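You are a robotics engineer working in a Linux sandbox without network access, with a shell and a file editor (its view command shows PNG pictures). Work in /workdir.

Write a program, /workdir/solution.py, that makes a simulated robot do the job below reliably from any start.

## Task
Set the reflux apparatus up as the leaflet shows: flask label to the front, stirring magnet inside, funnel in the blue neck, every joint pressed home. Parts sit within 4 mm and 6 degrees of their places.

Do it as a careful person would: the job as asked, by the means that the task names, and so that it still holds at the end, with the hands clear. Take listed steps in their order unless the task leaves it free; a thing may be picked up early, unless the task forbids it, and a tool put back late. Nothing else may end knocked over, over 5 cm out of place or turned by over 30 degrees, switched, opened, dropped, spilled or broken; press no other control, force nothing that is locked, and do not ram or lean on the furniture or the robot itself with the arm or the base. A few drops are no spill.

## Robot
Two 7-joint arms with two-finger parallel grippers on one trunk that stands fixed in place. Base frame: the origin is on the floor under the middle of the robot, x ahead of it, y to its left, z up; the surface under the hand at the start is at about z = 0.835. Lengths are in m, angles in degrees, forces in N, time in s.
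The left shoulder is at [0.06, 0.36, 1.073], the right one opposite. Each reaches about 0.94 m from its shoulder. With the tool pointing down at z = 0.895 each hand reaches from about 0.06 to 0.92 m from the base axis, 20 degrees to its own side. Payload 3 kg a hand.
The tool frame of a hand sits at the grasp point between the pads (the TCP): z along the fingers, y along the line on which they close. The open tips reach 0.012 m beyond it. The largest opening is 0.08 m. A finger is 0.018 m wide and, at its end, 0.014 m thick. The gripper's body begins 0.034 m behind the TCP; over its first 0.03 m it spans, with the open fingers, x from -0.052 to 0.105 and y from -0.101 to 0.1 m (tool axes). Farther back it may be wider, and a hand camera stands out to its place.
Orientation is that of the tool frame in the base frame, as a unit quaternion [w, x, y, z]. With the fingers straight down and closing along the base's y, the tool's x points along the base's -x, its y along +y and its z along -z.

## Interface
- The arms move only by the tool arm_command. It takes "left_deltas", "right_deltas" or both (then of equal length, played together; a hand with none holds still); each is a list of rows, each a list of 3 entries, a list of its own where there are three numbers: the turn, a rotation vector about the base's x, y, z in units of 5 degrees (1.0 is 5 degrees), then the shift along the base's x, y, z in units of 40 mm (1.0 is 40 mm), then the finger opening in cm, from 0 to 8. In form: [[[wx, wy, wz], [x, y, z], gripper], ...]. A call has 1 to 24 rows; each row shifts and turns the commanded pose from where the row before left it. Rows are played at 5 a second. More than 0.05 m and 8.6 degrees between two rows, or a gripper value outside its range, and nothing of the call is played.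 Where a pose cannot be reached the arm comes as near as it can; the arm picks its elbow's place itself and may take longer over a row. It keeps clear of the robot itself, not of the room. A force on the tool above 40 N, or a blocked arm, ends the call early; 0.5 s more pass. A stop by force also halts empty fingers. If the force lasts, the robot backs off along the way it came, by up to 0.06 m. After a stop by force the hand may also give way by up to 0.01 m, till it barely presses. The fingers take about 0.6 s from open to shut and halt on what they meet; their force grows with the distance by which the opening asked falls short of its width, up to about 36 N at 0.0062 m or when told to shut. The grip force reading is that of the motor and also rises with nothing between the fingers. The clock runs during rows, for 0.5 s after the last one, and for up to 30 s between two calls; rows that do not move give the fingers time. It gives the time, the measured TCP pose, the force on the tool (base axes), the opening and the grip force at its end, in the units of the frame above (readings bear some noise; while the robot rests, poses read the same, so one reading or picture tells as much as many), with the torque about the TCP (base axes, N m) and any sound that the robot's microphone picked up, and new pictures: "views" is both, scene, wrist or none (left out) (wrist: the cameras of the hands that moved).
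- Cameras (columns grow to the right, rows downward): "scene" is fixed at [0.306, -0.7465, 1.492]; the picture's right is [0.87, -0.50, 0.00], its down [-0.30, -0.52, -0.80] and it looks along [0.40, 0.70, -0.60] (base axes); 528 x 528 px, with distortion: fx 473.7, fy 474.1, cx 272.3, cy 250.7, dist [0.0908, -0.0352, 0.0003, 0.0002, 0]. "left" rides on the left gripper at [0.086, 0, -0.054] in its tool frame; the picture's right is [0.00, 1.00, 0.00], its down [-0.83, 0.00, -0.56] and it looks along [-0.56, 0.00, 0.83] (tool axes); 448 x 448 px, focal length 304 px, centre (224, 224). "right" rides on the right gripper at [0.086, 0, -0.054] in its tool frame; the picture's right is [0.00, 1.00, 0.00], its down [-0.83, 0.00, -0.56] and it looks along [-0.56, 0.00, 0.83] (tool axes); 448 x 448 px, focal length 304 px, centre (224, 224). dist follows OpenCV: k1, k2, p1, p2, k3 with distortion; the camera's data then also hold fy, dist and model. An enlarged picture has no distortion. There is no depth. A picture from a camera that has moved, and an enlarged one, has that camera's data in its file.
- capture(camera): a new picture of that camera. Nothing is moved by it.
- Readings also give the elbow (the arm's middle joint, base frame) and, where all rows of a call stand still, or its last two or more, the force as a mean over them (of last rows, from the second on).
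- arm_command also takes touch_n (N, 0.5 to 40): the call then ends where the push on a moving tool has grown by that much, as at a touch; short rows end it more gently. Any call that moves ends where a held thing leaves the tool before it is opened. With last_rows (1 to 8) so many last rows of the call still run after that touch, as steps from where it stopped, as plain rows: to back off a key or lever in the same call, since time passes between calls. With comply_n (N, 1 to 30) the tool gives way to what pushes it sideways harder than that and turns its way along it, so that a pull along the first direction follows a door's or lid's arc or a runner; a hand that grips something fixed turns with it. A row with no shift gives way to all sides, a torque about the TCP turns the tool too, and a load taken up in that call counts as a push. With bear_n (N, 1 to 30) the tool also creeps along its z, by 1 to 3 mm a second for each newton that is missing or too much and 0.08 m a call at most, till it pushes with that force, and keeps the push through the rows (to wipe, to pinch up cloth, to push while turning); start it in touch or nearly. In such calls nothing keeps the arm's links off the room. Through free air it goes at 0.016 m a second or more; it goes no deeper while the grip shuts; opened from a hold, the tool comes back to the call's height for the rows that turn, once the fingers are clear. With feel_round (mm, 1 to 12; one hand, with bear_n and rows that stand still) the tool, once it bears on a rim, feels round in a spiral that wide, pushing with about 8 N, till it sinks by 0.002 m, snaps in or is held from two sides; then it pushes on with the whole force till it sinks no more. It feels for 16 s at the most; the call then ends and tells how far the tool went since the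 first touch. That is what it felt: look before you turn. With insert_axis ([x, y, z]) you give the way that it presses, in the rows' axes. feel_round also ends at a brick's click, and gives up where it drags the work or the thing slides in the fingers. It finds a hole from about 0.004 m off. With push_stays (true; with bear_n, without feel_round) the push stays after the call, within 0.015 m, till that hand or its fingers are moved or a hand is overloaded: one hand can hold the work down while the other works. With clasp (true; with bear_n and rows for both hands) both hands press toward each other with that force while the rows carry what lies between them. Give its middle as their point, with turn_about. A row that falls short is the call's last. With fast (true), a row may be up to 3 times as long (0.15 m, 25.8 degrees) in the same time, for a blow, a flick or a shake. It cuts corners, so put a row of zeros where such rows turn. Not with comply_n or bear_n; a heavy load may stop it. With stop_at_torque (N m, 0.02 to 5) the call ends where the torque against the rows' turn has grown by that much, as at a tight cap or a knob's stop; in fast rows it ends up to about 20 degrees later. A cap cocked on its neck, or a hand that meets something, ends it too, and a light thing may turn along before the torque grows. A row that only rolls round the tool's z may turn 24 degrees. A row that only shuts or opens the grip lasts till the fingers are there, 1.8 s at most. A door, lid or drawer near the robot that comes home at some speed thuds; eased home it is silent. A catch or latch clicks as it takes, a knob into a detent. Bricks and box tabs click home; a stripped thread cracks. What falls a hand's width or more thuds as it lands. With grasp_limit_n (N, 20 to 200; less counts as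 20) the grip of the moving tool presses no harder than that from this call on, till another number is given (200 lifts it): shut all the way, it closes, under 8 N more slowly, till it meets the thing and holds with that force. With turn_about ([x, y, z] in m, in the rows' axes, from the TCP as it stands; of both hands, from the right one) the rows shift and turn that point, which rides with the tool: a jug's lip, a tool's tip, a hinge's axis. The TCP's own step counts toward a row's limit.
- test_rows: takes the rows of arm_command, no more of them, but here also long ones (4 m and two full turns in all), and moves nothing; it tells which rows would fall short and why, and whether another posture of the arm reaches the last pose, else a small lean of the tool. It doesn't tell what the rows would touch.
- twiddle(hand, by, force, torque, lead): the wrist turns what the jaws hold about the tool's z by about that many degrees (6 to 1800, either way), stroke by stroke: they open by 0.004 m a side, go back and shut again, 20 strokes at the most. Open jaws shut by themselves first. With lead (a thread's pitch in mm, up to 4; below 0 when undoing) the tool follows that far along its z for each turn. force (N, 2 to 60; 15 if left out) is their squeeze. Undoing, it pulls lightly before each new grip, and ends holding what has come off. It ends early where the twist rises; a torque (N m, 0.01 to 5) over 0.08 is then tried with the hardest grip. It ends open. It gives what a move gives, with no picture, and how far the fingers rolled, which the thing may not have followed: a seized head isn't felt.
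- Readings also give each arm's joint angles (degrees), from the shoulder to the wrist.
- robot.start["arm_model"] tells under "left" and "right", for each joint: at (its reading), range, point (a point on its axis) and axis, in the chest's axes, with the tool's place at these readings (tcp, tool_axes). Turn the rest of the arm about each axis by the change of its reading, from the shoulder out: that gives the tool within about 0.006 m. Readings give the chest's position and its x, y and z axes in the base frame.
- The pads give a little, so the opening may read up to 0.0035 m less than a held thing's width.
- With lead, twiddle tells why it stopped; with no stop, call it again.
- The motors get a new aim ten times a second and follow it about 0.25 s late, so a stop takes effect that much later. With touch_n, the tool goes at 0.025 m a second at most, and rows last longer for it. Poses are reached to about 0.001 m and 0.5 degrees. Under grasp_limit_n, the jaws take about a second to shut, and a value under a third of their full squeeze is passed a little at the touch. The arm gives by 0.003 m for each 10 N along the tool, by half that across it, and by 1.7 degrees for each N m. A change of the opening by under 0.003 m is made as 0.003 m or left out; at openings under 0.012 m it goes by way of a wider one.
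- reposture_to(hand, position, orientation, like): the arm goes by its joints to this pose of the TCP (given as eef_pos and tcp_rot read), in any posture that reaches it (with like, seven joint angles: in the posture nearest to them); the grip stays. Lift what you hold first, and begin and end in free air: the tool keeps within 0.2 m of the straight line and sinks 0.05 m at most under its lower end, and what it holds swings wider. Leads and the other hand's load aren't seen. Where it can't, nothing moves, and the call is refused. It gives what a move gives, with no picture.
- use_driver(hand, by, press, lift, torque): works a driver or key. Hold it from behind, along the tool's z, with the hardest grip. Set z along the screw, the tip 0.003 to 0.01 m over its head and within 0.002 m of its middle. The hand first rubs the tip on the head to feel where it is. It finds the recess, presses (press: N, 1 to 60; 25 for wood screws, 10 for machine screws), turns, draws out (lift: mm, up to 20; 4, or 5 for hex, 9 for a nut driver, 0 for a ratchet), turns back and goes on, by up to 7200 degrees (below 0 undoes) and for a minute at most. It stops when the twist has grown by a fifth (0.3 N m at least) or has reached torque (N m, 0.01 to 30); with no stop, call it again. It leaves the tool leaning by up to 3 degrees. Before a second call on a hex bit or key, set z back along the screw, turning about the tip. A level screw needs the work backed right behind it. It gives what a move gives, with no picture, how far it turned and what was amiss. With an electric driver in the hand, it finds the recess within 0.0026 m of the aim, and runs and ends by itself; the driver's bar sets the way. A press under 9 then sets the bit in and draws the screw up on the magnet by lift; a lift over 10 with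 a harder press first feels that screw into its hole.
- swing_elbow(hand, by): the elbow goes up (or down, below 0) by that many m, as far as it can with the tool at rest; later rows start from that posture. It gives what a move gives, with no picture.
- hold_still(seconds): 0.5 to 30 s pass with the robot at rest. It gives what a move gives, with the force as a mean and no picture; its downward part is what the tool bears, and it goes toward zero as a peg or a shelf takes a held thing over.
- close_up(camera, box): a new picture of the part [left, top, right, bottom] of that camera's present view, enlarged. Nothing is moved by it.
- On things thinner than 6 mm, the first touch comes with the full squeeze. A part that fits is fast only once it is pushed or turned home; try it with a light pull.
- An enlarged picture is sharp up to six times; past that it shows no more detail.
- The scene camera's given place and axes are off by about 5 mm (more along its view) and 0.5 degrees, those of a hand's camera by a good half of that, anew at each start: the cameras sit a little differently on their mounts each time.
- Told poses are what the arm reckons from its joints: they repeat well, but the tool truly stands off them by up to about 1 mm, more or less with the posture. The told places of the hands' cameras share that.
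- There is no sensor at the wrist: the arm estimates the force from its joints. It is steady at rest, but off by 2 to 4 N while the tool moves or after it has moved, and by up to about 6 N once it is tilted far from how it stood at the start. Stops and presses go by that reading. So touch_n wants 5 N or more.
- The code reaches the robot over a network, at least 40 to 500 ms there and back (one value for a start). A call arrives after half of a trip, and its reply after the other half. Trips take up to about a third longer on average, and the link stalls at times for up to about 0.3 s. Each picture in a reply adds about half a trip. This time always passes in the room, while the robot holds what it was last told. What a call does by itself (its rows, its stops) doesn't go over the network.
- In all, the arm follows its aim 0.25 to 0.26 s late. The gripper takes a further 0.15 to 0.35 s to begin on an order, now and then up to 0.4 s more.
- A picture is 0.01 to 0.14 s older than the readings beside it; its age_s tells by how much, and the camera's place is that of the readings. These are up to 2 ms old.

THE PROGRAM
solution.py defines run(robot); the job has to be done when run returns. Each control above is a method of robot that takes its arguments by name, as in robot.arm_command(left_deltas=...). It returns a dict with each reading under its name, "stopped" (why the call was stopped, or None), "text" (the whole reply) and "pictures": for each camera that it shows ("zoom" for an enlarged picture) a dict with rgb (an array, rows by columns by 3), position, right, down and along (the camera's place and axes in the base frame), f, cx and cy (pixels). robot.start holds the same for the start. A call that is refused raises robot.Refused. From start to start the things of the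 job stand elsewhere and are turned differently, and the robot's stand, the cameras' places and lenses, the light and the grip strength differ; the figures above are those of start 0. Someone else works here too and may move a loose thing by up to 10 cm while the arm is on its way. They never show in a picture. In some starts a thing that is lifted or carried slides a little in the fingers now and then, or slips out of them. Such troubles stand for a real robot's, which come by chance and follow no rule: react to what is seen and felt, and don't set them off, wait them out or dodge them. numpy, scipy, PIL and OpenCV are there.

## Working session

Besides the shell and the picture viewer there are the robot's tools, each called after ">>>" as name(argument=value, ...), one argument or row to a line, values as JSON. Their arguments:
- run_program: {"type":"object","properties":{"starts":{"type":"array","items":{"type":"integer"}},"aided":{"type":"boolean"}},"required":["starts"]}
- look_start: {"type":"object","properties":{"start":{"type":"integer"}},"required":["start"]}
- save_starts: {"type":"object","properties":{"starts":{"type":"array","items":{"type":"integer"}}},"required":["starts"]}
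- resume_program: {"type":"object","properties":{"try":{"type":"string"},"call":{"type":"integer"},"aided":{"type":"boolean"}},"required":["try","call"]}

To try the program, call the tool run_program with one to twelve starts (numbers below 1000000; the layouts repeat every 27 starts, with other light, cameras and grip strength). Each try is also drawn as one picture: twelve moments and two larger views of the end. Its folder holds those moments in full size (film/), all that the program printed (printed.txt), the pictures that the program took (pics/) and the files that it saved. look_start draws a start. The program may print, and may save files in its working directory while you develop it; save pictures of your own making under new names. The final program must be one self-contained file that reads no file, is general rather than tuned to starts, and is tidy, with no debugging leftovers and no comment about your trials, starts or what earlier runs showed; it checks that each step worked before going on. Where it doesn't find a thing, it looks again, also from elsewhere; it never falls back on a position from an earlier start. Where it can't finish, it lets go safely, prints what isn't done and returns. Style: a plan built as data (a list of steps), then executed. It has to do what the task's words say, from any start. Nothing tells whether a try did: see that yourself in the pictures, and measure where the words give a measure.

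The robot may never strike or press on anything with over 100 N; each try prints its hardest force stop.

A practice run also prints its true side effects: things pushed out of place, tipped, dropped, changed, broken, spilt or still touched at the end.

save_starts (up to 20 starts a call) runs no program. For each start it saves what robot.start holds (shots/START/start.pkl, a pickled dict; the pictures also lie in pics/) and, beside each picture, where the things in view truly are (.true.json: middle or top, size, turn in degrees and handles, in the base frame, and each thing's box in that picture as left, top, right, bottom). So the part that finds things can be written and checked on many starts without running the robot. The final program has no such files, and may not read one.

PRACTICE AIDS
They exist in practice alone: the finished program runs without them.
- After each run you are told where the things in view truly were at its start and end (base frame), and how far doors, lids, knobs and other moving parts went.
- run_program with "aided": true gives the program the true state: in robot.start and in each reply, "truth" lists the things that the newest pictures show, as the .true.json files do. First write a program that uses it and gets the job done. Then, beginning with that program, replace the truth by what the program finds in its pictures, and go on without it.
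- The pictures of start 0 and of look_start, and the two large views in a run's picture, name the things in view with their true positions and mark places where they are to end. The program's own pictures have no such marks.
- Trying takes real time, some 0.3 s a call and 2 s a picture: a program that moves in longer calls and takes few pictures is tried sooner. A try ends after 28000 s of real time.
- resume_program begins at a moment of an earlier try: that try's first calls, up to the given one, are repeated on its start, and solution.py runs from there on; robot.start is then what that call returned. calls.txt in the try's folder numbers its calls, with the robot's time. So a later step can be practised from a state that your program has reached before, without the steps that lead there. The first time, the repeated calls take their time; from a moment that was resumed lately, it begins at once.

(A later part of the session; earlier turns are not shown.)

```bash
cd /workdir && cat src/g_plan.py
```

```text
# ---------------------------------------------------------------- planning

SLIM, WIDE = 8 * MM, 20 * MM
HOVER = 0.07
RIM_OPENING = 0.045
TRUNK = {"trunk": (Shape().box((-200, -200, 0), (200, 200, 1600), NOTHING), np.eye(4))}

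# One way to hold a part at a pose. key is the same for grasps that the part's symmetry makes alike;
# away leads from the tool's pose to where the open hand comes from, and rise to where the part is free.
Hold = collections.namedtuple("Hold", "cost hand key grasp width opening tool q away rise")
Grasps = collections.namedtuple("Grasps", "frames widths costs keys")
Stroke = collections.namedtuple("Stroke", "worth hand tools q")


def round_grasps(name, grips, pitches):
    """For each grasp across a part's axis: the tool's turn, the point between the pads, the width and a cost.

    A thin stem may also be pinched askew; it turns as the pads close.
    """
    for (point, radius), pitch, flip, skew in itertools.product(grips, pitches, (0, 180), (0, 20, -20, 40, -40)):
        lever = np.linalg.norm(point - PARTS[name].shape.middle) * (name != "thermometer")
        if (pitch or not flip) and (skew == 0 or radius < 3 * MM):
            yield (turn(EX, skew) @ turn(EY, pitch) @ DOWN @ turn(EZ, flip), point,
                   2 * radius + 28 * MM * np.tan(np.radians(abs(skew))),
                   2.0 * lever + 0.3 * (np.hypot(*point[:2]) > 0) + 0.002 * pitch + 0.01 * abs(skew))


def end_grasps(name):
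    """The same for the grasps from end to end of a short part."""
    low, high = np.array(PARTS[name].shape.bounds)[:, 2]
    for flip in (90, -90) if high - low < 0.06 else ():
        yield turn(EY, 90) @ DOWN @ turn(EZ, flip), (low + high) / 2 * EZ, high - low, 0.5


@functools.cache
def grasps_of(name, spare=False):
    """The tool frames, in a part's own axes, in which the pads hold it and nothing else of the hand touches it.

    The spare ones are for moving a part that is hard to get at; it cannot be put in its place with them.
    """
    part, rows, rolls = PARTS[name], [], np.arange(0.0, 360, 15)
    if spare:
        kinds = [*round_grasps(name, part.grips, (120, 135)), *round_grasps(name, part.spare, range(50, 131, 20)),
                 *end_grasps(name)]
    else:
        kinds = round_grasps(name, part.grips, range(60, 121, 15) if name == "magnet" else range(0, 106, 15))
    for kind, ((R, point, width, cost), depth) in enumerate(itertools.product(kinds, (0, 3.5, 6.5))):
        if depth == 0 or (depth < 6 or not spare) and (width < 0.028 or name == "dial"):
            rows += [(frame(r, point - r[:, 2] * (PAD + depth * MM)), width, cost + (0.04 if width > 0.008 else 0.1) * depth,
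                      (spare, kind, roll if part.period == 360 else 0)) for r, roll in zip(turn(EZ, rolls) @ R, rolls)]
    frames, widths, costs, keys = zip(*rows)
    frames, widths, costs = np.array(frames), np.array(widths), np.array(costs)
    fits = np.flatnonzero(World().plus(name, np.eye(4)).hand_gap(frames, widths + 3 * MM, MM) > 0.4 * MM)
    return Grasps(frames[fits], widths[fits], costs[fits], [keys[k] for k in fits])


def squeezed(grasp):
    """The grasp that comes about when the closing pads have turned the part's axis into their plane."""
    closing = grasp[:3, 1]
    if abs(closing[2]) > 0.9:
        return grasp
    level = unit(closing * (1, 1, 0))
    R = turn(np.cross(closing, level) + 1e-12, angle_between(closing, level))
    return turned_about(grasp, R, apply(grasp, 1.5 * PAD * EZ))


def upright_roll(name, T):
    """A pose of a part that may be held at any roll, rolled so that its x axis points upward."""
    return T if PARTS[name].period == 360 else frame(axes_from(T[:3, 2], EZ), T[:3, 3])


def resting_turns(name, T):
    """The orientations, but for their heading, in which a part that is at a pose may be left on the counter."""
    lying = axes_from(turn(EY, PARTS[name].lying[-1]) @ EZ, EZ)
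    roll = angle_about(T[:3, 2], axes_from(T[:3, 2], EZ)[:, 0], T[:3, 0])
    if name in ("funnel", "condenser"):
        rolls = [np.sign(roll) * np.clip(abs(roll), 75, 105)] if abs(T[2, 2]) < 0.35 else [90, -90]
    else:
        rolls = [{"stopper": 22.5, "flask": roll}.get(name, 0)]
    return np.array([*(lying @ turn(EZ, rolls)), *[np.eye(3)] * (name in ("flask", "sleeve"))])


def carried(name, before, after):
    """The least motion that takes a part from one pose to another that looks the same as the second."""
    if PARTS[name].period == 360:
        return after @ inverse(before)
    middle = PARTS[name].shape.middle * EZ
    R = turn(np.cross(before[:3, 2], after[:3, 2]) + 1e-12, angle_between(before[:3, 2], after[:3, 2]))
    return frame(R, apply(after, middle) - R @ apply(before, middle))


def corners(tools):
    """Of a series of poses, the first, the last and those at which the way changes."""
    steps = inverse(tools[:-1]) @ tools[1:]
    return tools[np.r_[True, abs(steps[1:] - steps[:-1]).max((1, 2)) > 0.005, True]]


def chosen(grasps, keys):
    picked = [k for k, key in enumerate(grasps.keys) if key in keys]
    return Grasps(*(column[picked] for column in grasps[:3]), [grasps.keys[k] for k in picked])


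def only(grasp, width):
    return Grasps(grasp[None], np.array([width]), np.zeros(1), [None])


def as_held(name, grasp, width):
    """A grasp that the hand has; all round the part's axis, unless the part has a front."""
    frames = frame(turn(EZ, np.arange(0, 360, 360 if PARTS[name].period == 360 else 10))) @ grasp
    return Grasps(frames, np.full(len(frames), width), np.zeros(len(frames)), [None] * len(frames))


def cheapest_first(holds, surcharges):
    return sorted((hold._replace(cost=hold.cost + extra) for hold, extra in zip(holds, surcharges)), key=lambda hold: hold.cost)


def best_pair(first, second):
    """The cheapest two holds, one of each list, that are the same grasp of the same hand."""
    best = {(hold.hand, hold.key): hold for hold in reversed(second)}
    pairs = [(hold, best[hold.hand, hold.key]) for hold in first if (hold.hand, hold.key) in best]
    return min(pairs, key=lambda pair: pair[0].cost + pair[1].cost, default=None)


class Planner:
    """Grasps, viewpoints and routes that keep the arms clear of what is known."""

    def __init__(self, arms):
        self.arms = arms
        self.rng = np.random.default_rng(2)

    def arm_gap(self, hand, q, world):
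        centres, radii = self.arms[hand].balls(q)
        return world.clearance(centres, radii, 0.04)

    def postures(self, hand, world, tools, offsets=(), least=8 * MM):
        """The easiest posture for each pose from which the tool can also move by each offset, and its cost."""
        arm = self.arms[hand]
        q, cost = arm.postures(tools, 4)
        for offset in (None, *offsets):
            n, k = np.nonzero(np.isfinite(cost))
            there, strain = q[n, k], 0
            if offset is not None:
                there, strain = arm.follow(there, shifted(tools[n], np.broadcast_to(offset, (len(tools), 3))[n]))
            gap = self.arm_gap(hand, there, world)
            cost[n, k] += np.where(gap > least, 0.4 * strain + 0.3 * ramp(gap, 0.04, 0.008), np.inf)
        best = cost.argmin(1)
        return q[np.arange(len(q)), best], cost.min(1)

    def holds(self, name, T, grasps, world, rise, hands=HANDS, least=1.2 * MM):
        """The ways to hold a part at a pose and to raise it from there, the cheapest first."""
        world = world.without(name)
        above, tools = world.without("counter"), T @ grasps.frames
        k = np.flatnonzero((tools[:, 2, 2] < 0.3) & (tools[:, 2, 3] > TABLE) & ((tools @ MOUNT)[:, 2, 3] > TABLE + 0.03))
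        low = np.zeros(len(tools))
        low[k] = world.only("counter").hand_gap(tools[k], grasps.widths[k] + WIDE, 4 * MM)
        k = k[low[k] > least]
        gap = np.full(len(k), 0.012)
        for height in np.linspace(0, rise, 2 + int(rise / 0.035)):
            gap = np.minimum(gap, above.hand_gap(shifted(tools[k], height * EZ), grasps.widths[k] + SLIM, 0.012))
            k, gap = k[gap > least], gap[gap > least]
        away, opening = np.zeros((len(k), 3)), np.zeros(len(k))
        for (margin, room), upward in itertools.product(((WIDE, 3 * MM), (SLIM, least)), (False, True)):
            todo = np.flatnonzero(opening == 0)
            way = HOVER * (np.tile(EZ, (len(k), 1)) if upward else -tools[k, :3, 2])
            for share in (0, 0.15, 0.3, 0.65, 1):
                poses, openings = shifted(tools[k[todo]], share * way[todo]), grasps.widths[k[todo]] + margin
                free = above.hand_gap(poses, openings, 4 * MM) > np.minimum(gap[todo], room) - 0.1 * MM
                free[free] = World().plus(name, T).hand_gap(poses[free], openings[free], MM) > least - MM
                todo = todo[free]
            away[todo], opening[todo] = way[todo], grasps.widths[k[todo]] + margin
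        k, gap, away, opening = (column[opening > 0] for column in (k, gap, away, opening))
        base = (grasps.costs[k] + 0.8 * ramp(gap, 0.012, 0.001) ** 2 + 0.4 * ramp(low[k], 3.5 * MM, MM)
                + 0.15 * (opening < grasps.widths[k] + WIDE))
        holds = []
        for hand in hands if len(k) else ():
            q, cost = self.postures(hand, world, tools[k], (away, rise * EZ), 5 * MM + 3 * least)
            holds += [Hold(base[i] + 0.6 * cost[i], hand, grasps.keys[k[i]], grasps.frames[k[i]], grasps.widths[k[i]],
                           opening[i], tools[k[i]], q[i], away[i], rise) for i in np.flatnonzero(np.isfinite(cost))]
        return sorted(holds, key=lambda hold: hold.cost)

    def picks(self, name, T, world, grasps=None):
        """The ways to pick a part up from a pose; those cost more in which the hand's camera does not see it."""
        T = upright_roll(name, T)
        foot = apply(T, PARTS[name].shape.skin(0.008))[:, 2].min()
        rise = 0.035 + max(TABLE + 0.05 - foot, 0) * (0.4 if abs(T[2, 2]) < 0.7 else 1)
        holds = self.holds(name, T, grasps or grasps_of(name), world, rise)
        eyes = np.reshape([(hold.tool @ MOUNT)[:3, 3] + share * hold.away for hold in holds for share in (0, 1)], (-1, 3))
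        blind = hidden(screens_for(name, world), apply(T, PARTS[name].shape.middle), eyes).reshape(-1, 2) @ (0.25, 0.5)
        return cheapest_first(holds, blind)

    def any_free(self, holds, world):
        """Whether one of the better holds keeps well clear of these things."""
        holds = [hold for hold in holds if hold.cost < holds[0].cost + 0.8][:30]
        tools, aways, openings = (np.array([getattr(hold, key) for hold in holds]) for key in ("tool", "away", "opening"))
        gaps = np.minimum(world.hand_gap(tools, openings, 0.008), world.hand_gap(shifted(tools, aways), openings, 0.008))
        return any(gap > 6 * MM and self.arm_gap(hold.hand, hold.q, world) > 0.02 for gap, hold in zip(gaps, holds))

    def stroke(self, series, world, opening):
        """Of several series of tool poses, the part of one that a hand can best follow from its start."""
        best = None
        for tools, worth in series:
            clear = world.hand_gap(np.r_[[backed(tools[0], HOVER), backed(tools[0], HOVER / 2)], tools], opening, 4 * MM)
            tools = tools[:max(0, np.r_[clear > 2 * MM, False].argmin() - 2)]
            for hand in HANDS if len(tools) > 1 else ():
                (q,), (cost,) = self.postures(hand, world, tools[:1], [-HOVER * tools[0, :3, 2]])
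                there = q
                for count, tool in enumerate(tools[1:] if np.isfinite(cost) else (), 2):
                    there, strain = self.arms[hand].follow(there, tool)
                    if strain > 0.8 or self.arm_gap(hand, there, world) < 8 * MM:
                        break
                    cost = max(cost, strain)
                    if best is None or worth[count - 1] - 0.3 * cost > best.worth:
                        best = Stroke(worth[count - 1] - 0.3 * cost, hand, tools[:count], q)
        return best

    def slides(self, name, T, world):
        """Ways to slide a lying part along its axis and to turn it that end where there is room to take it.

        Each is a series of level frames at the part's thickest place; the shortest come first.
        """
        part, others = PARTS[name], world.without(name, "counter")
        point, radius = max(part.grips, key=lambda grip: (grip[1], -np.linalg.norm(grip[0] - part.shape.middle)))
        start = frame(turn(EZ, heading(T[:3, 2])), apply(T, point))
        skin = part.shape.skin(0.006)
        body = apply(inverse(start) @ T, skin[::1 + len(skin) // 150])
        least = min(others.clearance(apply(start, body)) - 1.5 * MM, 0.0)
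        steps = np.array([frame(p=0.01 * EX), frame(p=-0.01 * EX), frame(turn(EZ, 15)), frame(turn(EZ, -15))])
        takes = frame(turn(EZ, [0, 180]) @ DOWN, 7 * MM * EZ)
        paths, seen = [[start]], set()
        for _ in range(26):
            ends = (np.array([path[-1] for path in paths])[:, None] @ steps).reshape(-1, 4, 4)
            fresh = []
            for k, end in enumerate(ends):
                cell = (*np.rint((end[:2, 3] - start[:2, 3]) / 0.009), round(heading(end[:3, 0] @ start[:3, :3]) / 15) % 24)
                if cell not in seen and on_counter(world, end[:3, 3], min(0.04, edge_gap(world, start[:3, 3]) - MM)):
                    seen.add(cell)
                    fresh.append(k)
            fresh = np.array(fresh, int)
            fresh = fresh[others.clearance(apply(ends[fresh], body), cap=2 * MM) > least]
            if len(fresh) == 0:
                return
            paths = [paths[k // 4] + [ends[k]] for k in fresh]
            room = others.hand_gap((ends[fresh, None] @ takes).reshape(-1, 4, 4), 2 * radius + WIDE, 6 * MM)
            roomy = (room.reshape(-1, 2).max(1) > 5 * MM) & (ends[fresh, 0, 3] < 0.82)
            yield from (shifted(np.array(path), (TABLE + 2 * radius - start[2, 3]) * EZ)
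                        for path, fine in zip(paths, roomy) if fine)

    def nudge(self, name, T, world):
        """A stroke of the shut fingertips, pressed on a lying part, that brings it toward a roomier place."""
        best, spins = None, turn(EZ, [90, -90, 60, -60, 120, -120, 30, -30, 150, -150, 0, 180]) @ DOWN
        paths = (path for path in itertools.islice(self.slides(name, T, world), 0, 150, 3)
                 if self.picks(name, path[-1] @ inverse(path[0]) @ T, world))
        paths = list(itertools.islice(paths, 8))
        for lean, path in itertools.product((0, 12, 24), paths):
            worth = np.linspace(0, 1, len(path)) + (np.arange(len(path)) == len(path) - 1) - 0.01 * lean
            series = [(backed(frame(turn(EY, -lean) @ path[:, :3, :3] @ spin, path[:, :3, 3]), TIP), worth - 0.03 * (k // 2))
                      for k, spin in enumerate(spins)]
            stroke = self.stroke(series, world.without(name), 0)
            if stroke and (best is None or stroke.worth > best.worth):
                best = stroke
            if best and best.worth > 1.2:
                break
        return best

    def haul(self, start, goal, world):
        """A stroke that takes the block by its rim toward a pose."""
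        def left(T):
            return np.dot(separation(T, goal), (10, 1 / 60))
        others, series = world.without("block"), []
        skin = PARTS["block"].shape.skin(0.012)
        rims = [frame(turn(EZ, angle)) @ frame(turn(EZ, flip) @ DOWN, (0.056, 0, 0.033))
                for angle in (0, 90, 180, 270) for flip in (90, -90)]
        for end in (goal, frame(start[:3, :3], goal[:3, 3]), blend(frame(start[:3, :3], goal[:3, 3]), goal, 0.3)):
            poses = np.array([blend(start, end, share) for share in np.linspace(0, 1, 2 + int(8 * left(start)))])
            gaps = others.without("counter").clearance(apply(poses, skin))
            poses = poses[:np.r_[gaps > min(gaps[0] - 2 * MM, 2 * MM), False].argmin()]
            series += [(poses @ rim, [left(start) - left(T) + (left(T) < 0.01) for T in poses]) for rim in rims]
        return self.stroke(series, others, RIM_OPENING)

    def spots(self, name, T, world, hands):
        """Poses in which to put a part down on the counter with room around it, the handiest first."""
        part, room = PARTS[name], world.pose("racks")[:3, 3]
        turns = (turn(EZ, np.arange(0, 360, 30))[:, None] @ resting_turns(name, T)).reshape(-1, 3, 3)
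        skin = part.shape.skin(0.008)
        heights = room[2] - (turns @ part.shape.skin(0.003).T)[:, 2].min(1)
        places = room[:2] + grid(-0.04, 0.33, -0.17, 0.7, 0.03)
        others = world.without(name, "counter")
        places = places[others.clearance(np.c_[places, np.full(len(places), TABLE + 0.012)][:, None], cap=0.05) > 0.03]
        origins = np.c_[-(turns @ (part.shape.middle * EZ))[:, :2], heights]
        poses = frame(turns, np.c_[places, np.zeros(len(places))][:, None] + origins).reshape(-1, 4, 4)
        points = apply(poses, skin[::1 + len(skin) // 120])
        gap = others.clearance(points, cap=0.06)
        inside = edge_gap(world, points).min(1)
        middles = apply(poses, part.shape.middle)
        reach = np.min([np.linalg.norm((middles - self.arms[hand].shoulder)[:, :2], axis=1) for hand in hands], 0)
        cost = (ramp(gap, 0.06, 0.015) + ramp(inside, 0.06, 0.02) + 1.5 * ramp(reach, 0.66, 0.86)
                + 0.1 * self.rng.random(len(poses)))
        uses, picked = collections.Counter(), []
        for k in np.argsort(cost):
            if gap[k] > 0.015 and inside[k] > 0.02 and uses[k % len(turns)] < 4 and all(
                    np.linalg.norm(middles[k] - middles[j]) > 0.08 for j in picked if (j - k) % len(turns) == 0):
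                uses[k % len(turns)] += 1
                picked.append(k)
        return [(poses[k], cost[k]) for k in picked]

    def relay(self, name, T, picks, seats, world, future, zones):
        """A hold and a spot to put the part down at, from where it can best go on to one of the seats in the future."""
        def alike(holds):
            return chosen(grasps_of(name, holds[0].key[0]), {hold.key for hold in holds})
        best, found = (np.inf, None, None), 0
        hands = {hold.hand for hold in picks}
        for pose, cost in self.spots(name, T, world.joined(zones), hands) if picks else ():
            if cost > best[0] or found >= 5:
                break
            first = best_pair(picks, self.holds(name, shifted(pose, 1.5 * MM * EZ), alike(picks), world, 0.05, hands))
            if first:
                second = seats and best_pair(self.picks(name, pose, future, alike(seats)), seats)
                found += bool(second)
                cost += sum(hold.cost for hold in first) + (sum(hold.cost for hold in second) if second else 20)
                best = min(best, (cost, first[0], pose), key=lambda option: option[0])
        return best

    def viewpoints(self, hand, points, world, screens, distances, elevations):
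        """Tool poses from which the hand's camera sees the points: costs, bearings, poses and postures."""
        target, cameras, bearings, costs = np.mean(points, 0), [], [], []
        for bearing, elevation in itertools.product(range(0, 360, 15), elevations):
            R = turn(EZ, bearing) @ turn(EY, elevation) @ axes_from(EX, -EY)
            eye = target - distances[0] * R[:, 2]
            unseen = np.mean(first_hits(screens, eye, unit(points - eye)) < np.linalg.norm(points - eye, axis=1) - 4 * MM)
            behind = target + R[:, 2] * (target[2] - TABLE) / -R[2, 2]
            glare = elevation < 10 or not on_counter(world, behind) or np.min(first_hits(
                [world.things[name] for name in ("leaflet", "balance", "racks")], target, R[None, :, 2])) < 9
            if unseen < 0.5:
                for distance, roll in itertools.product(distances, (0, 45, -45, 90, -90, 135, -135, 180)):
                    cameras.append(frame(R @ turn(EZ, roll), target - distance * R[:, 2]))
                    bearings.append(bearing)
                    costs.append(4 * unseen + 0.5 * glare + 2 * (distance - distances[0]))
        tools = np.reshape(cameras, (-1, 4, 4)) @ inverse(MOUNT)
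        gap = world.hand_gap(tools, 0.08)
        k = np.flatnonzero(gap > 0.018)
        q, strain = self.postures(hand, world, tools[k])
        fine = np.isfinite(strain)
        return (np.array(costs)[k] + strain)[fine], np.array(bearings)[k][fine], tools[k][fine], q[fine]

    def view_sets(self, hand, q_now, points, world, screens, pointer):
        """Pairs of viewpoints that look from well apart, the best first.

        pointer: None, or one more point that each of them should see, with the things that may hide it.
        """
        costs, bearings, tools, q = self.viewpoints(hand, points, world, screens, (0.24, 0.31), (5, 20, 35, 50))
        if pointer and len(tools):
            costs = costs + 0.8 * hidden(pointer[1], pointer[0], (tools @ MOUNT)[:, :3, 3])
        k = np.argsort(costs + 0.002 * abs(q - q_now).max(1))[:400]
        costs, bearings, tools, q = costs[k], bearings[k], tools[k], q[k]
        apart = abs(np.sin(np.radians(bearings[:, None] - bearings)))
        total = (costs[:, None] + costs + 2.5 * (1 - apart) + 0.004 * abs(q[:, None] - q).max(2)
                 + 0.002 * abs(q - q_now).max(1)[:, None] + np.where(apart < 0.45, np.inf, 0))
        pairs = []
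        while len(pairs) < 6 and total.size and np.isfinite(total.min()):
            i, j = np.unravel_index(total.argmin(), total.shape)
            pairs.append([(tools[i], q[i]), (tools[j], q[j])])
            total[np.ix_(abs(q - q[i]).max(1) < 40, abs(q - q[j]).max(1) < 40)] = np.inf
        return pairs

    def route(self, hand, start, goal, world, opening, load=None):
        """Postures that lead from one posture to another, with the load (points in tool axes) kept low."""
        arm = self.arms[hand]
        point = np.zeros(3) if load is None else load.mean(0)
        ends = apply(arm.pose(np.array([start, goal])), point)
        s = np.linspace(0, 1, int(np.clip(abs(goal - start).max() / 4 + np.linalg.norm(ends[1] - ends[0]) / 0.02, 8, 70)))
        arch = np.minimum(np.sin(np.pi * s) * 1.8, 1)[:, None]
        eased = (s * s * (3 - 2 * s))[:, None]

        def gaps(q):
            tools = arm.pose(q)
            gap = np.minimum(world.hand_gap(tools, opening), self.arm_gap(hand, q, world.without("trunk")))
            return gap if load is None else np.minimum(gap, world.clearance(apply(tools, load), cap=0.02))

        first, last = gaps(np.array([start, goal])) - 2.5 * MM
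        if last < -4 * MM:
            return None
        brink = min(edge_gap(world, ends).min(), 0.03) - 5 * MM if load is not None else -np.inf
        best = (-np.inf, None)
        bulges = [(0, 0, lift) for lift in (0, 0.03, 0.06, 0.1)]
        bulges += [(-back, side, lift) for lift in (0, 0.05, 0.1, 0.16, 0.24) for back in (0, 0.08, 0.16)
                   for side in (0, 0.08 * SIDE[hand], -0.08 * SIDE[hand]) if back or side or lift > 0.1]
        for k, bulge in enumerate(bulges + list(self.rng.uniform((-0.25, -0.2, 0), (0.05, 0.2, 0.3), (80, 3)))):
            swing = self.rng.standard_normal(7) * (0, 0, 20, 0, 35, 25, 35) * (k >= len(bulges))
            share = eased if k else s[:, None]
            q = start + (goal - start) * share + np.sin(np.pi * s)[:, None] * swing
            q = arm.nudge(q, point, ends[0] + (ends[1] - ends[0]) * share + arch * bulge)
            q[0], q[-1] = start, goal
            track = apply(arm.pose(q), point)
            if abs(np.diff(q, axis=0)).max() > 20 or (k < 60 and edge_gap(world, track).min() < brink):
                continue
            run = np.r_[0, np.cumsum(np.linalg.norm(np.diff(track, axis=0), axis=1))]
            need = np.minimum(0.017, np.minimum(first + 0.15 * run, last + 0.15 * (run[-1] - run)))
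            spare = (gaps(q) - need).min()
            if spare >= 0:
                return q
            best = max(best, (spare, q), key=lambda option: option[0])
        return best[1] if best[0] > -6 * MM else None


def first_hits(things, eye, rays):
    """The distance along each ray to the first of the placed shapes."""
    return np.min([shape.cast(apply(inverse(T), eye), rays @ T[:3, :3])[0] for shape, T in things]
                  + [np.full(len(rays), 9.0)], 0)


def hidden(things, point, eyes):
    """Whether one of the placed shapes lies between a point and each of the eyes."""
    return first_hits(things, point, unit(eyes - point)) < np.linalg.norm(eyes - point, axis=1)


def edge_gap(world, point):
    """How far a point lies within the counter's edges."""
    x, y = np.moveaxis(point[..., :2] - world.pose("racks")[:2, 3], -1, 0)
    return np.min([x - COUNTER_FRONT, 0.5 - x, y - COUNTER_END, 1.2 - y], 0)


def on_counter(world, point, margin=0.0):
    return edge_gap(world, point) > margin
```

```bash
cd /workdir && cat exp/tail.py && cat tools/ed.py tools/lg.sh tools/ck.py && cat src/b_parts.py
```

```text
import os,time,pickle,traceback
np.set_printoptions(precision=2,suppress=True,linewidth=220)
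_S={'calls':0,'job':None,'pic':0,'t0':time.time()}
_LOG=open('log.txt','w');_print=print
def _log(*a):
    j=_S['job'];_print('[%d %.0fs c%.0f]'%(_S['calls'],j.rig.readings['time'] if j else 0,time.process_time()),*a,flush=True,file=_LOG)
def print(*a):
    _log('!!',*a)
    if str(a[0]).startswith('Not done'): _print(str(a[0])[:60])
def _mm(v): return (np.asarray(v)*1e3).round(1)
def _d(A,B): d,a=separation(A,B);return '%.1fmm %.1fd'%(d*1e3,a)
def _overlay(tag,views,shape,T,others=()):
    ims=[]
    for view in views[:4]:
        im=view.rgb.copy();d=np.linalg.norm(apply(T,shape.middle)-view.eye)
        for q in visible_edges(shape,T,view,max(6*d/view.f,0.0003),others)[1]: cv2.circle(im,(int((q[0]-.5)*16),int((q[1]-.5)*16)),14,(255,0,255),-1,cv2.LINE_AA,4)
        ims.append(im)
    os.makedirs('ov',exist_ok=True);cv2.imwrite('ov/%04d_%s.jpg'%(_S['calls'],tag.replace(' ','_')),np.hstack(ims)[...,::-1])
def _wrap(cls,name,after=None,before=None):
    f=getattr(cls,name) if cls else globals()[name]
    def g(*a,**k):
        st=before(*a,**k) if before else None
        r=f(*a,**k)
        if after: after(r,st,*a,**k)
        return r
    if cls: setattr(cls,name,g)
    else: globals()[name]=g
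def _call(r,st,rig,control,**k):
    _S['calls']+=1
    if r.get('stopped'): _log('  STOP',control,r['stopped'][:18]+r['stopped'][40:].replace('on the tool changed by as much as was asked','TOUCH').split('; the comma')[0][:90],{h:r[h+'_ft_force'] for h in HANDS if h+'_deltas' in k and h+'_ft_force' in r})
    if r.get('heard'): _log('  HEARD',r['heard'])
_wrap(Rig,'call',_call)
_REC=open('rec.pkl','wb')
def _mv(r,st,rig,h,*a,**k):
    if not r['stopped']: pickle.dump((_S['calls'],h,rig.aim[h],rig.tool(h),rig.joints(h),rig.force(h),np.array(rig.readings[h+'_moment']),k.get('rest',0)),_REC);_REC.flush()
_wrap(Rig,'move',_mv)
def _refit(r,st,name,T,views,world,shift):
    _log('  refit',name,'q%.2f'%r.quality,_d(T@frame(p=PARTS[name].shape.middle),r.pose@frame(p=PARTS[name].shape.middle)),_err(name,r.pose));_overlay('refit_'+name+'_%.2f'%r.quality,views,PARTS[name].shape,r.pose)
_wrap(None,'refit',_refit)
def _fup(r,st,name,T,views,others,shift):
    if len(views)>1: _log('  host',name,'q%.2f'%r.quality,np.array(r.by_view),_mm(r.pose[:3,3]-T[:3,3]),'%.1fd'%separation(T,r.pose)[1]);_overlay('host_'+name,views,PARTS[name].shape,r.pose,others)
_wrap(None,'fit_upright',_fup)
def _fh(r,st,j,views):
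    T=j.held_pose();_log('  held',j.held.name,'q%.2f'%r,'tip',_mm(T[:3,3]-st[:3,3]),'%.1fd'%separation(T,st)[1],'w%.1f'%(j.rig.width(j.held.hand)*1e3),_err(j.held.name,T));_overlay('held_'+j.held.name,views,PARTS[j.held.name].shape,T)
_wrap(Bench,'fit_held',_fh,lambda j,*a:j.held_pose())
def _part(r,st,S,name='block',region=None):
    T=r[0].pose;_log('  search',name,len(S.views),'q%.2f m%.2f'%(r[0].quality,r[1]),_mm(apply(T,PARTS[name].shape.middle)),T[:3,2],'%.0f'%heading(T[:3,0]),_err(name,T))
_wrap(Search,'part',_part);_wrap(Search,'block',_part)
def _sv(j,names,views,*a):
    pickle.dump(dict(names=names,args=a,poses={n:T for n,(s,T) in j.world.things.items()},tower=j.tower,views=[(v.rgb,v.pose,v.f,v.centre,v.tcp,v.told_axes) for v in views]),open('search_%d.pkl'%_S['calls'],'wb'))
_wrap(Bench,'search',None,_sv)
def _hd(h): return '%s tilt%.0f cost%.2f key%s open%.0f'%(h.hand,angle_between(h.tool[:3,2],-EZ),h.cost,h.key,h.opening*1e3)
_wrap(Job,'take',None,lambda j,n,h:_log(' take',n,_hd(h)))
_wrap(Job,'put_down',None,lambda j,spot=None,*a:_log(' put_down',j.held.name,spot is not None and _mm(spot[:3,3])))
_wrap(Job,'nudge',None,lambda j,n,s:_log(' nudge',n,s.hand,'%.2f'%s.worth,len(s.tools),_d(s.tools[0],s.tools[-1])))
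_wrap(Job,'drag',None,lambda j,n,s:s and _log(' drag',s.hand,'%.2f'%s.worth,_d(s.tools[0],s.tools[-1])))
_wrap(Job,'block_goal',lambda r,st,j:_log(' goal',_mm(r[0][:3,3]),r[2]))
_wrap(Job,'line_up',lambda r,st,j,n:_log(' lined',_hd(r)))
def _state(j,hand):
    if not j.held: return ''
    try: s=j.seat_for_held();T=j.held_pose()
    except KeyError: return ''
    return 'tip-seat %s %.1fd'%(_mm(T[:3,3]-s[:3,3]),separation(T,s)[1])
_wrap(Job,'press',lambda r,st,j,h,idle,n:_log('  pressed snaps %d pops %d'%(j.rig.snaps,j.rig.pops),_state(j,h)))
_wrap(Job,'insert',lambda r,st,j,h:_log('  inserted',_state(j,h.hand)))
_wrap(Rig,'sink',lambda r,st,rig,h,*a:_log('  sunk',_state(_S['job'],h),'w%.1f'%(rig.width(h)*1e3)))
def _tinit(self,*a):
    Exception.__init__(self,*a);_log('!!',type(self).__name__,str(self)[:150])
Trouble.__init__=_tinit
for _n in ('take','nudge','put_down','line_up','drag','make_room'): _wrap(Job,_n,None,lambda j,*a:_save(j,_S.get('k',0),'sub'))
def _dump(tag,j,views,**k):
    os.makedirs('dump',exist_ok=True)
    pickle.dump(dict(k,poses={n:T for n,(s,T) in j.world.things.items()},held=j.held and tuple(j.held),tools={h:j.rig.tool(h) for h in HANDS},widths={h:j.rig.width(h) for h in HANDS},truth=j.rig.readings.get('truth'),
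        views=[(v.rgb,v.pose,v.f,v.centre,v.tcp,v.told_axes) for v in views]),open('dump/%04d_%s.pkl'%(_S['calls'],tag.replace(' ','_')),'wb'))
_wrap(Bench,'fit_held',None,lambda j,views:_dump('held_'+j.held.name,j,views))
_NAME={'block':'heating block','magnet':'stirring magnet','dial':'dial thermometer','flask':'three-neck flask','adaptor':'thermometer adaptor','sleeve':'rubber sleeve','thermometer':'stem thermometer','funnel':'dropping funnel','stopper':'funnel stopper','condenser':'coil condenser','drying tube':'drying tube','bung':'vented bung'}
def _err(name,T):
    t=[t for t in _S['job'].rig.readings.get('truth') or [] if t['name']==_NAME[name]]
    return 'err%s'%_mm(apply(T,PARTS[name].shape.middle*EZ if name=='flask' else PARTS[name].shape.middle)-t[0]['centre']).round().astype(int)+(' yaw%+.0f'%wrap(heading(T[:3,0])+90-t[0]['yaw']) if PARTS[name].period==360 and t[0]['tilt']<25 else '') if t else ''
_wrap(Rig,'give_way',lambda r,st,rig,h,idle,drop,**k:_log('   gw %.1f'%(drop*1e3),_state(_S['job'],h) or _mm(rig.tool(h)[:3,3]),'dF',(rig.force(h)-idle).round(1),'F',rig.force(h).round(1),'M',np.array(rig.readings[h+'_moment']),'w%.1f'%(rig.width(h)*1e3)))
_wrap(Rig,'feel',lambda r,st,rig,h:_log('  felt',_state(_S['job'],h)))
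_wrap(Job,'press_again',lambda r,st,j,n:n in j.tower and _log(' press_again',n,r))
def _save(j,k,tag='ck'):
    pickle.dump(dict(k=k,calls=_S['calls'],poses={n:T for n,(s,T) in j.world.things.items()},tower=j.tower,lost=j.lost,held=j.held and tuple(j.held),
        lenses={h:(l.turn,l.tcp) for h,l in j.rig.lenses.items()},aim=j.rig.aim,locked=j.rig.snaps-j.rig.pops,site=j.site,source=j.source and tuple(j.source),jaws=j.rig.jaws,readings={a:b for a,b in j.rig.readings.items() if a!='pictures'}),open('%s_%d.pkl'%(tag,_S['calls']),'wb'))
def _attempt(j,step):
    _S['job']=j;_log('STEP',step.text);_S['k']=[s.text for s in _PLAN].index(step.text);_save(j,_S['k'])
_wrap(Job,'attempt',None,_attempt)
_PLAN=list(PLAN);_run=run
def run(robot):
    global Job,PLAN
    if 'arm_model' not in robot.start or robot.start['time']>0:
        c=pickle.load(open(open('/workdir/resume.txt').read().strip(),'rb'));robot.start={**c['readings'],**robot.start};J=Job
        def Job(robot):
            j=J(robot);j.tower,j.lost,j.held=c['tower'],c['lost'],c['held'] and Held(*c['held']);j.rig.aim,j.rig.jaws=c['aim'],c['jaws'];j.rig.snaps=c.get('locked',sum(n not in UNLOCKED for n in j.tower));j.site=c.get('site');j.source=c.get('source') and Hold(*c['source'])
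            j.rig.lenses={h:Lens(*l) for h,l in c['lenses'].items()}
            j.world=World({n:(PARTS[n].shape if n in PARTS else FURNITURE.get(n,LEAFLET),T) for n,T in c['poses'].items()});return j
        PLAN=PLAN[c['k']:];_S['calls']=c['calls']
    try: _run(robot)
    except Exception: _log('CRASH',traceback.format_exc()[-1500:]);_print('CRASH')
    _save(_S['job'],len(_PLAN));_log('END real %.0fs'%(time.time()-_S['t0']))
def sub(path, old, new, count=1):
    path='/workdir/'+(path if '.' in path else 'src/'+path+'.py'); s=open(path).read()
    assert s.count(old)>=1, ('missing',path,old[:60])
    assert count==0 or s.count(old)==count, ('count',s.count(old),old[:60])
    open(path,'w').write(s.replace(old,new))
def between(path, start, end, new):
    path='/workdir/'+(path if '.' in path else 'src/'+path+'.py'); s=open(path).read()
    i=s.index(start); j=s.index(end,i+1) if end else len(s)
    open(path,'w').write(s[:i]+new+s[j:])
#!/bin/bash
# brief log: lg.sh RUN [from-call to-call]
awk -v a=${2:-0} -v b=${3:-99999} '{c=substr($1,2)+0} c>=a && c<=b' runs/$1*/log.txt | sed -E 's/^\[([0-9]+) [0-9]+s c[0-9]+\]/\1/; s/  +/ /g; s/np.float64//; s/\[ /[/g' | uniq | cut -c1-${W:-130}
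import sys
exec(open('/workdir/tools/dev.py').read())
class _R:
    class Refused(Exception): pass
def job(path):
    c=pickle.load(open(glob.glob('/workdir/runs/'+path)[0],'rb'));r=_R();r.start=c['readings']
    j=Job(r);j.tower,j.lost,j.held=c['tower'],c['lost'],c['held'] and Held(*c['held']);j.rig.aim,j.rig.jaws=c['aim'],c['jaws'];j.rig.snaps=c.get('locked',0);j.site=c.get('site')
    j.rig.lenses={h:Lens(*l) for h,l in c['lenses'].items()}
    j.world=World({n:(PARTS[n].shape if n in PARTS else FURNITURE.get(n,LEAFLET),T) for n,T in c['poses'].items()});return j
def hd(h): return '%s tilt%.0f cost%.2f key%s open%.0f'%(h.hand,angle_between(h.tool[:3,2],-EZ),h.cost,h.key,h.opening*1e3)
def ovs(run,pats,cols=4,size=400):
    fs=[f for p in pats for f in sorted(glob.glob(f'/workdir/runs/{run}*/ov/{p}*'))];ims=[]
    for f in fs:
        im=cv2.imread(f)[...,::-1]
        for k in range(im.shape[1]//im.shape[0]):
            t=cv2.resize(im[:,k*im.shape[0]:(k+1)*im.shape[0]],(size,size),interpolation=cv2.INTER_AREA);cv2.putText(t,os.path.basename(f)[:-4],(3,12),0,0.45,(0,255,255),1);ims.append(t)
    tile(ims,cols)


# ---------------------------------------------------------------- the parts, the room and the hands

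class Part:
    """A part of the apparatus. Its z axis points up and its x axis to the front when it is in place.

    host, seat: the part that takes it and its origin there; dip: how far it goes in;
    period: the turn after which it looks the same (0 for round); lying: the tilts of its axis on the counter;
    grips: (point, radius) of the round places to take it by; spare: more such places, good only for moving it;
    anchors: (material, points) to search from; pointer: a point just over what shows the part's turn.
    """

    def __init__(self, shape, host=None, seat=(0, 0, 0), dip=21, period=0, lying=(90,), grips=(), spare=(), anchors=(),
                 pointer=None):
        self.shape, self.host, self.period, self.lying = shape, host, period, lying
        self.pointer = pointer and np.multiply(pointer, MM)
        self.seat, self.dip = frame(p=np.multiply(seat, MM)), dip * MM
        self.grips, self.spare = ([(np.multiply(point, MM), radius * MM) for point, radius in places]
                                  for places in (grips, spare))
        self.anchors = [(material, np.reshape(points, (-1, 3)) * MM) for material, points in anchors]


def on_axis(radius, *heights):
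    return [((0, 0, z), radius) for z in heights]


def small_cone(material):
    return 0, 21, 5.8, 7.0, material


def with_socket(shape, top, base=(0, 0)):
    return shape.ring((*base, top), 7.3, GLASS, WHITE)


def block_shape():
    shape = Shape().lathe([(0, 34.5, 68, 68, NOTHING), (34.5, 35.5, 68, 68, WHITE)]).ring((0, 0, 35.5), 50.2, GREY, WHITE)
    shape.lathe([(0, 36, 11.2, 11.2, NOTHING), (36, 37, 11.2, 11.2, WHITE)], (57.9, 52.2, 0))
    for angle in (45, 135, 225, 315):
        shape.box((52, -6.5, 35), (54, 6.5, 58), NOTHING, turn(EZ, angle))
    return shape.bore([(7, 18, 29, 41.4), (18, 28, 41.4, 47.5), (28, 36, 47.5, 50.3), (36, 80, 50.3, 50.3)])


def flask_shape():
    arc = np.radians(np.linspace(-56.8, 73, 12))
    z, r = 43.5 + 52 * np.sin(arc), 52 * np.cos(arc)
    shape = Shape().lathe([(z[k], z[k + 1], r[k], r[k + 1], GLASS) for k in range(11)])
    shape.lathe([(93, 106, 15, 15, GLASS), (106, 135.5, 15, 15, WHITE)]).ring((0, 0, 135.5), 13.0, GLASS, WHITE)
    for y, band in ((-38, BLUE), (38, RED)):
        shape.lathe([(70, 98.5, 9.9, 9.9, GLASS), (98.5, 105.7, 9.9, 9.9, WHITE), (105.7, 119.7, 10.1, 10.1, band),
                     (119.7, 122.7, 9.9, 9.9, WHITE)], (0, y, 0))
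        with_socket(shape, 122.7, (0, y))
    return shape


def funnel_shape():
    shape = Shape().lathe([small_cone(WHITE), (21, 24, 9.3, 9.3, GLASS), (24, 28, 9.3, 5, GLASS), (28, 49, 5, 5, GLASS),
                           (49, 62, 5, 15, GLASS), (62, 107, 15, 15, GLASS), (107, 115, 15, 10, GLASS),
                           (115, 139, 10, 10, WHITE)])
    shape.lathe([(-12, 12, 4.5, 4.5, WHITE)], (0, 0, 38.5), EX)
    return with_socket(shape.box((12, -10, 36.2), (20, 10, 40.8), BLUE), 139)


def condenser_shape():
    shape = Shape().lathe([(0, 26.5, 10.4, 11.75, WHITE), (26.5, 29, 14.3, 14.3, GLASS), (29, 34, 14.3, 8.7, GLASS),
                           (34, 40, 8.7, 8.7, GLASS), (40, 48, 8.7, 14.9, GLASS), (48, 135, 14.9, 14.9, GLASS),
                           (135, 143, 14.9, 10, GLASS), (143, 167, 10, 10, WHITE)])
    for z in (58.6, 124.5):
        shape.lathe([(14, 32.7, 3.7, 3.7, WHITE)], (0, 0, z), -EX)
    return with_socket(shape, 167)


def stopper_shape():
    shape = Shape().lathe([small_cone(BLUE)])
    for angle in (22.5, 67.5, 112.5, 157.5):
        shape.box((-11.1, -4.6, 21), (11.1, 4.6, 35), BLUE, turn(EZ, angle))
    return shape


def thermometer_shape():
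    shape = Shape().lathe([(0, 3, 1.3, 3, RED), (3, 7.5, 3, 3.1, RED), (7.5, 171.5, 3.2, 3.2, YELLOW),
                           (171.5, 173, 3.2, 1.5, GLASS)])
    for angle in (30, 90, 150):
        shape.box((-6, -3.46, 128), (6, 3.46, 139.5), YELLOW, turn(EZ, angle))
    return shape


def sleeve_shape():
    shape = Shape().lathe([(0, 18.4, 10.2, 10.2, RED)])
    return shape.ring((0, 0, 16.3), 3.5, BLACK, RED).ring((0, 0, 0), 6.9, BLACK, RED, -EZ)


def drying_tube_shape():
    return with_socket(Shape().lathe([
        (0, 20.5, 5.8, 7, WHITE), (20.5, 23.5, 9.5, 9.5, GLASS), (23.5, 27, 9.5, 5, GLASS), (27, 33.5, 5, 12, GLASS),
        (33.5, 61, 11.8, 11.8, ORANGE), (61, 67, 12, 10, GLASS), (67, 91, 10.1, 10.1, WHITE)]), 91)


def bung_shape():
    return Shape().lathe([small_cone(GREEN), (21, 34, 10.5, 10.5, GREEN), (34, 35, 10.5, 9.5, GREEN), (35, 43, 3, 3, WHITE)])


def adaptor_shape():
    shape = Shape().lathe([small_cone(WHITE), (21, 39, 10.3, 10.3, WHITE), (39, 47, 6.6, 6.6, WHITE)])
    return shape.ring((0, 0, 47), 3.6, GLASS, WHITE)


def dial_shape():
    shape = Shape().lathe([(0, 3, 0.5, 2, STEEL), (3, 80, 2, 2, STEEL), (80, 83, 3, 16, STEEL), (83, 94, 16, 16, STEEL)])
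    return shape.ring((0, 0, 94), 14.5, WHITE, STEEL)


def magnet_shape():
    return Shape().lathe([(-9.4, -7.2, 3, 5.2, WHITE), (-7.2, 7.2, 5.2, 5.2, WHITE), (7.2, 9.4, 5.2, 3, WHITE)])


def along(*heights):
    return np.outer(heights, EZ)


# In the order of the search: what is easiest to tell comes first.
PARTS = {
    "block": Part(block_shape(), period=360),
    "flask": Part(flask_shape(), "block", (0, 0, 8), 36, 360, (92,),
                  grips=on_axis(15, 124, 130) + [((0, y, 112), 10) for y in (-38, 38)],
                  anchors=[(RED, (0, 38, 113)), (BLUE, (0, -38, 113))]),
    "drying tube": Part(drying_tube_shape(), "condenser", (0, 0, 146),
                        grips=on_axis(12, 48) + on_axis(10, 81), spare=on_axis(6.4, 9), anchors=[(ORANGE, along(47))]),
    "thermometer": Part(thermometer_shape(), "sleeve", (0, 0, -109.6), 128, 60, (92,),
                        grips=on_axis(3.2, 153, 161), spare=on_axis(3.2, 45, 75, 105),
                        anchors=[(YELLOW, along(*range(44, 170, 10)))]),
    "bung": Part(bung_shape(), "drying tube", (0, 0, 70), lying=(77, 90),
                 grips=on_axis(10.5, 28, 31.5, 35), spare=on_axis(6.4, 9), anchors=[(GREEN, along(26))]),
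    "stopper": Part(stopper_shape(), "funnel", (0, 0, 118), period=45, lying=(73, 90),
                    grips=on_axis(11.6, 28, 31.5, 35), spare=on_axis(6.4, 9), anchors=[(BLUE, along(26))]),
    "sleeve": Part(sleeve_shape(), "adaptor", (0, 0, 39), 8, grips=on_axis(10.2, 10, 13.5), anchors=[(RED, along(9))]),
    "condenser": Part(condenser_shape(), "flask", (0, 0, 109), 26.5, 360,
                      grips=on_axis(14.9, 77, 92, 107) + on_axis(10, 157), spare=on_axis(11.1, 13),
                      anchors=[(GLASS, along(*range(10, 160, 12)))], pointer=(-27, 0, 63)),
    "funnel": Part(funnel_shape(), "flask", (0, -38, 101.3), period=360,
                   grips=on_axis(15, 75, 95) + on_axis(10, 129), spare=on_axis(6.4, 9),
                   anchors=[(GLASS, along(*range(58, 135, 10))), (BLUE, (16, 0, 38.5))], pointer=(16, 0, 42)),
    "adaptor": Part(adaptor_shape(), "flask", (0, 38, 101.3),
                    grips=on_axis(10.3, 31.5, 35), spare=on_axis(6.4, 9), anchors=[(WHITE, along(20, 29))]),
    "dial": Part(dial_shape(), "block", (57.9, 52.2, 4), 33, lying=(92,),
                 grips=on_axis(16, 88.5, 91), spare=on_axis(2, 30, 50, 68), anchors=[(STEEL, along(*range(16, 92, 8)))]),
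    "magnet": Part(magnet_shape(), "flask", (0, 0, 148), 0, grips=on_axis(5, 0), anchors=[(WHITE, along(0))]),
}

# The room's frame has its origin on the counter under the middle of the long rack.
RACKS = (((0, 0), (22, 130), 28), ((110, 0), (30, 120), 33), ((110, 590), (70, 22), 50))
RACK_HOLES = ([(0, y, 7.2, 28) for y in (-100, -50, 0, 50, 100)]
              + [(110, -80, 7.2, 33), (110, 0, 12, 33), (110, 80, 7.2, 33), (151, 591, 3.6, 50), (70, 591, 2.4, 50)])
COUNTER_FRONT, COUNTER_END = -87 * MM, -206 * MM


def racks_shape():
    shape = Shape()
    for (x, y), (a, b), height in RACKS:
        shape.box((x - a, y - b, 0), (x + a, y + b, height), NOTHING)
        shape.border(np.array([(x - a, y - b, height), (x + a, y - b, height), (x + a, y + b, height),
                               (x - a, y + b, height)], float), GREY, NOTHING)
    for x, y, radius, height in RACK_HOLES:
        shape.bore([(3, height + 20, radius, radius)], (x, y, 0))
    return shape


def leaflet_shape():
    lean = turn(EY, 35)
    shape = Shape().box((0, -210, 0), (4, 210, 322), NOTHING, lean, (-95, 0, 3))
    corners = np.array([(0, -210, 0), (0, 210, 0), (0, 210, 322), (0, -210, 322)]) @ lean.T + (-95, 0, 3)
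    return shape.border(corners, WHITE, NOTHING, -lean[:, 0])


FURNITURE = {
    "counter": Shape().box((COUNTER_FRONT / MM, COUNTER_END / MM, -835), (600, 1500, 0), NOTHING),
    "racks": racks_shape(),
    "balance": Shape().box((50, 745, 0), (360, 1045, 170), NOTHING),
    "shelf": Shape().box((235, -260, 470), (600, 1500, 560), NOTHING).box((560, -600, 0), (700, 1500, 900), NOTHING),
}
LEAFLET = leaflet_shape()

MOUNT = frame(axes_from([-0.5626, 0, 0.8267], EY), [0.086, 0, -0.054])
PAD, TIP = 3 * MM, 12 * MM
PALM = [((-21, -101, -50), (21, 101, -34)), ((-26, -101, -70), (26, 101, -50)), ((-32, -101, -104), (32, 101, -70)),
        ((-52, -18, -84), (-20, 18, -47)), ((28, -8, -108), (72, 8, -76)), ((-26, -92, -155), (26, 92, -112))]
CAMERA_BOX = ((73, -14, -86), (113, 14, -49))
FINGER = [((-8.7, 0, -6), (8.7, 14.4, 11)), ((-6, 0, 11), (6, 14, 12)), ((-10, 0, -34), (10, 14.4, -6)),
          ((-10.5, 14.4, -34), (10.5, 26.5, -21))]
FINGER_LINES = [((8.5, 9.45, -4), (8.5, 9.45, 8), EX, -EY, BLACK, GREY),
                ((-7.5, 8.04, -5.65), (7.5, 8.04, -5.65), (0.5, 0, -1), EZ, BLACK, GREY),
                ((8.5, 14.25, -4), (8.5, 14.25, 8), EX, -EY, GREY, NOTHING),
                ((8.5, 0, 9.85), (8.5, 8, 9.85), EX, -EZ, BLACK, NOTHING)]


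@functools.cache
def hand_shape(opening_mm, body=True):
    """The gripper in its tool frame, or its fingers alone."""
    shape = Shape()
    for (low, high), side in itertools.product(FINGER, (1, -1)):
        shape.box(np.add(low, (0, opening_mm / 2, 0)) * (1, side, 1),
                  np.add(high, (0, opening_mm / 2, 0)) * (1, side, 1), NOTHING)
    for side in (1, -1):
        shape.box((-10, 0, -19), (10, -10 * side, 0), NOTHING, turn(EX, 35 * side), (0, side * (opening_mm / 2 + 15.7), -5.5))
    if body:
        for low, high in [*PALM, CAMERA_BOX]:
            shape.box(low, high, NOTHING)
        shape.lathe([(-240, -104, 46, 46, NOTHING)])
    return shape
```

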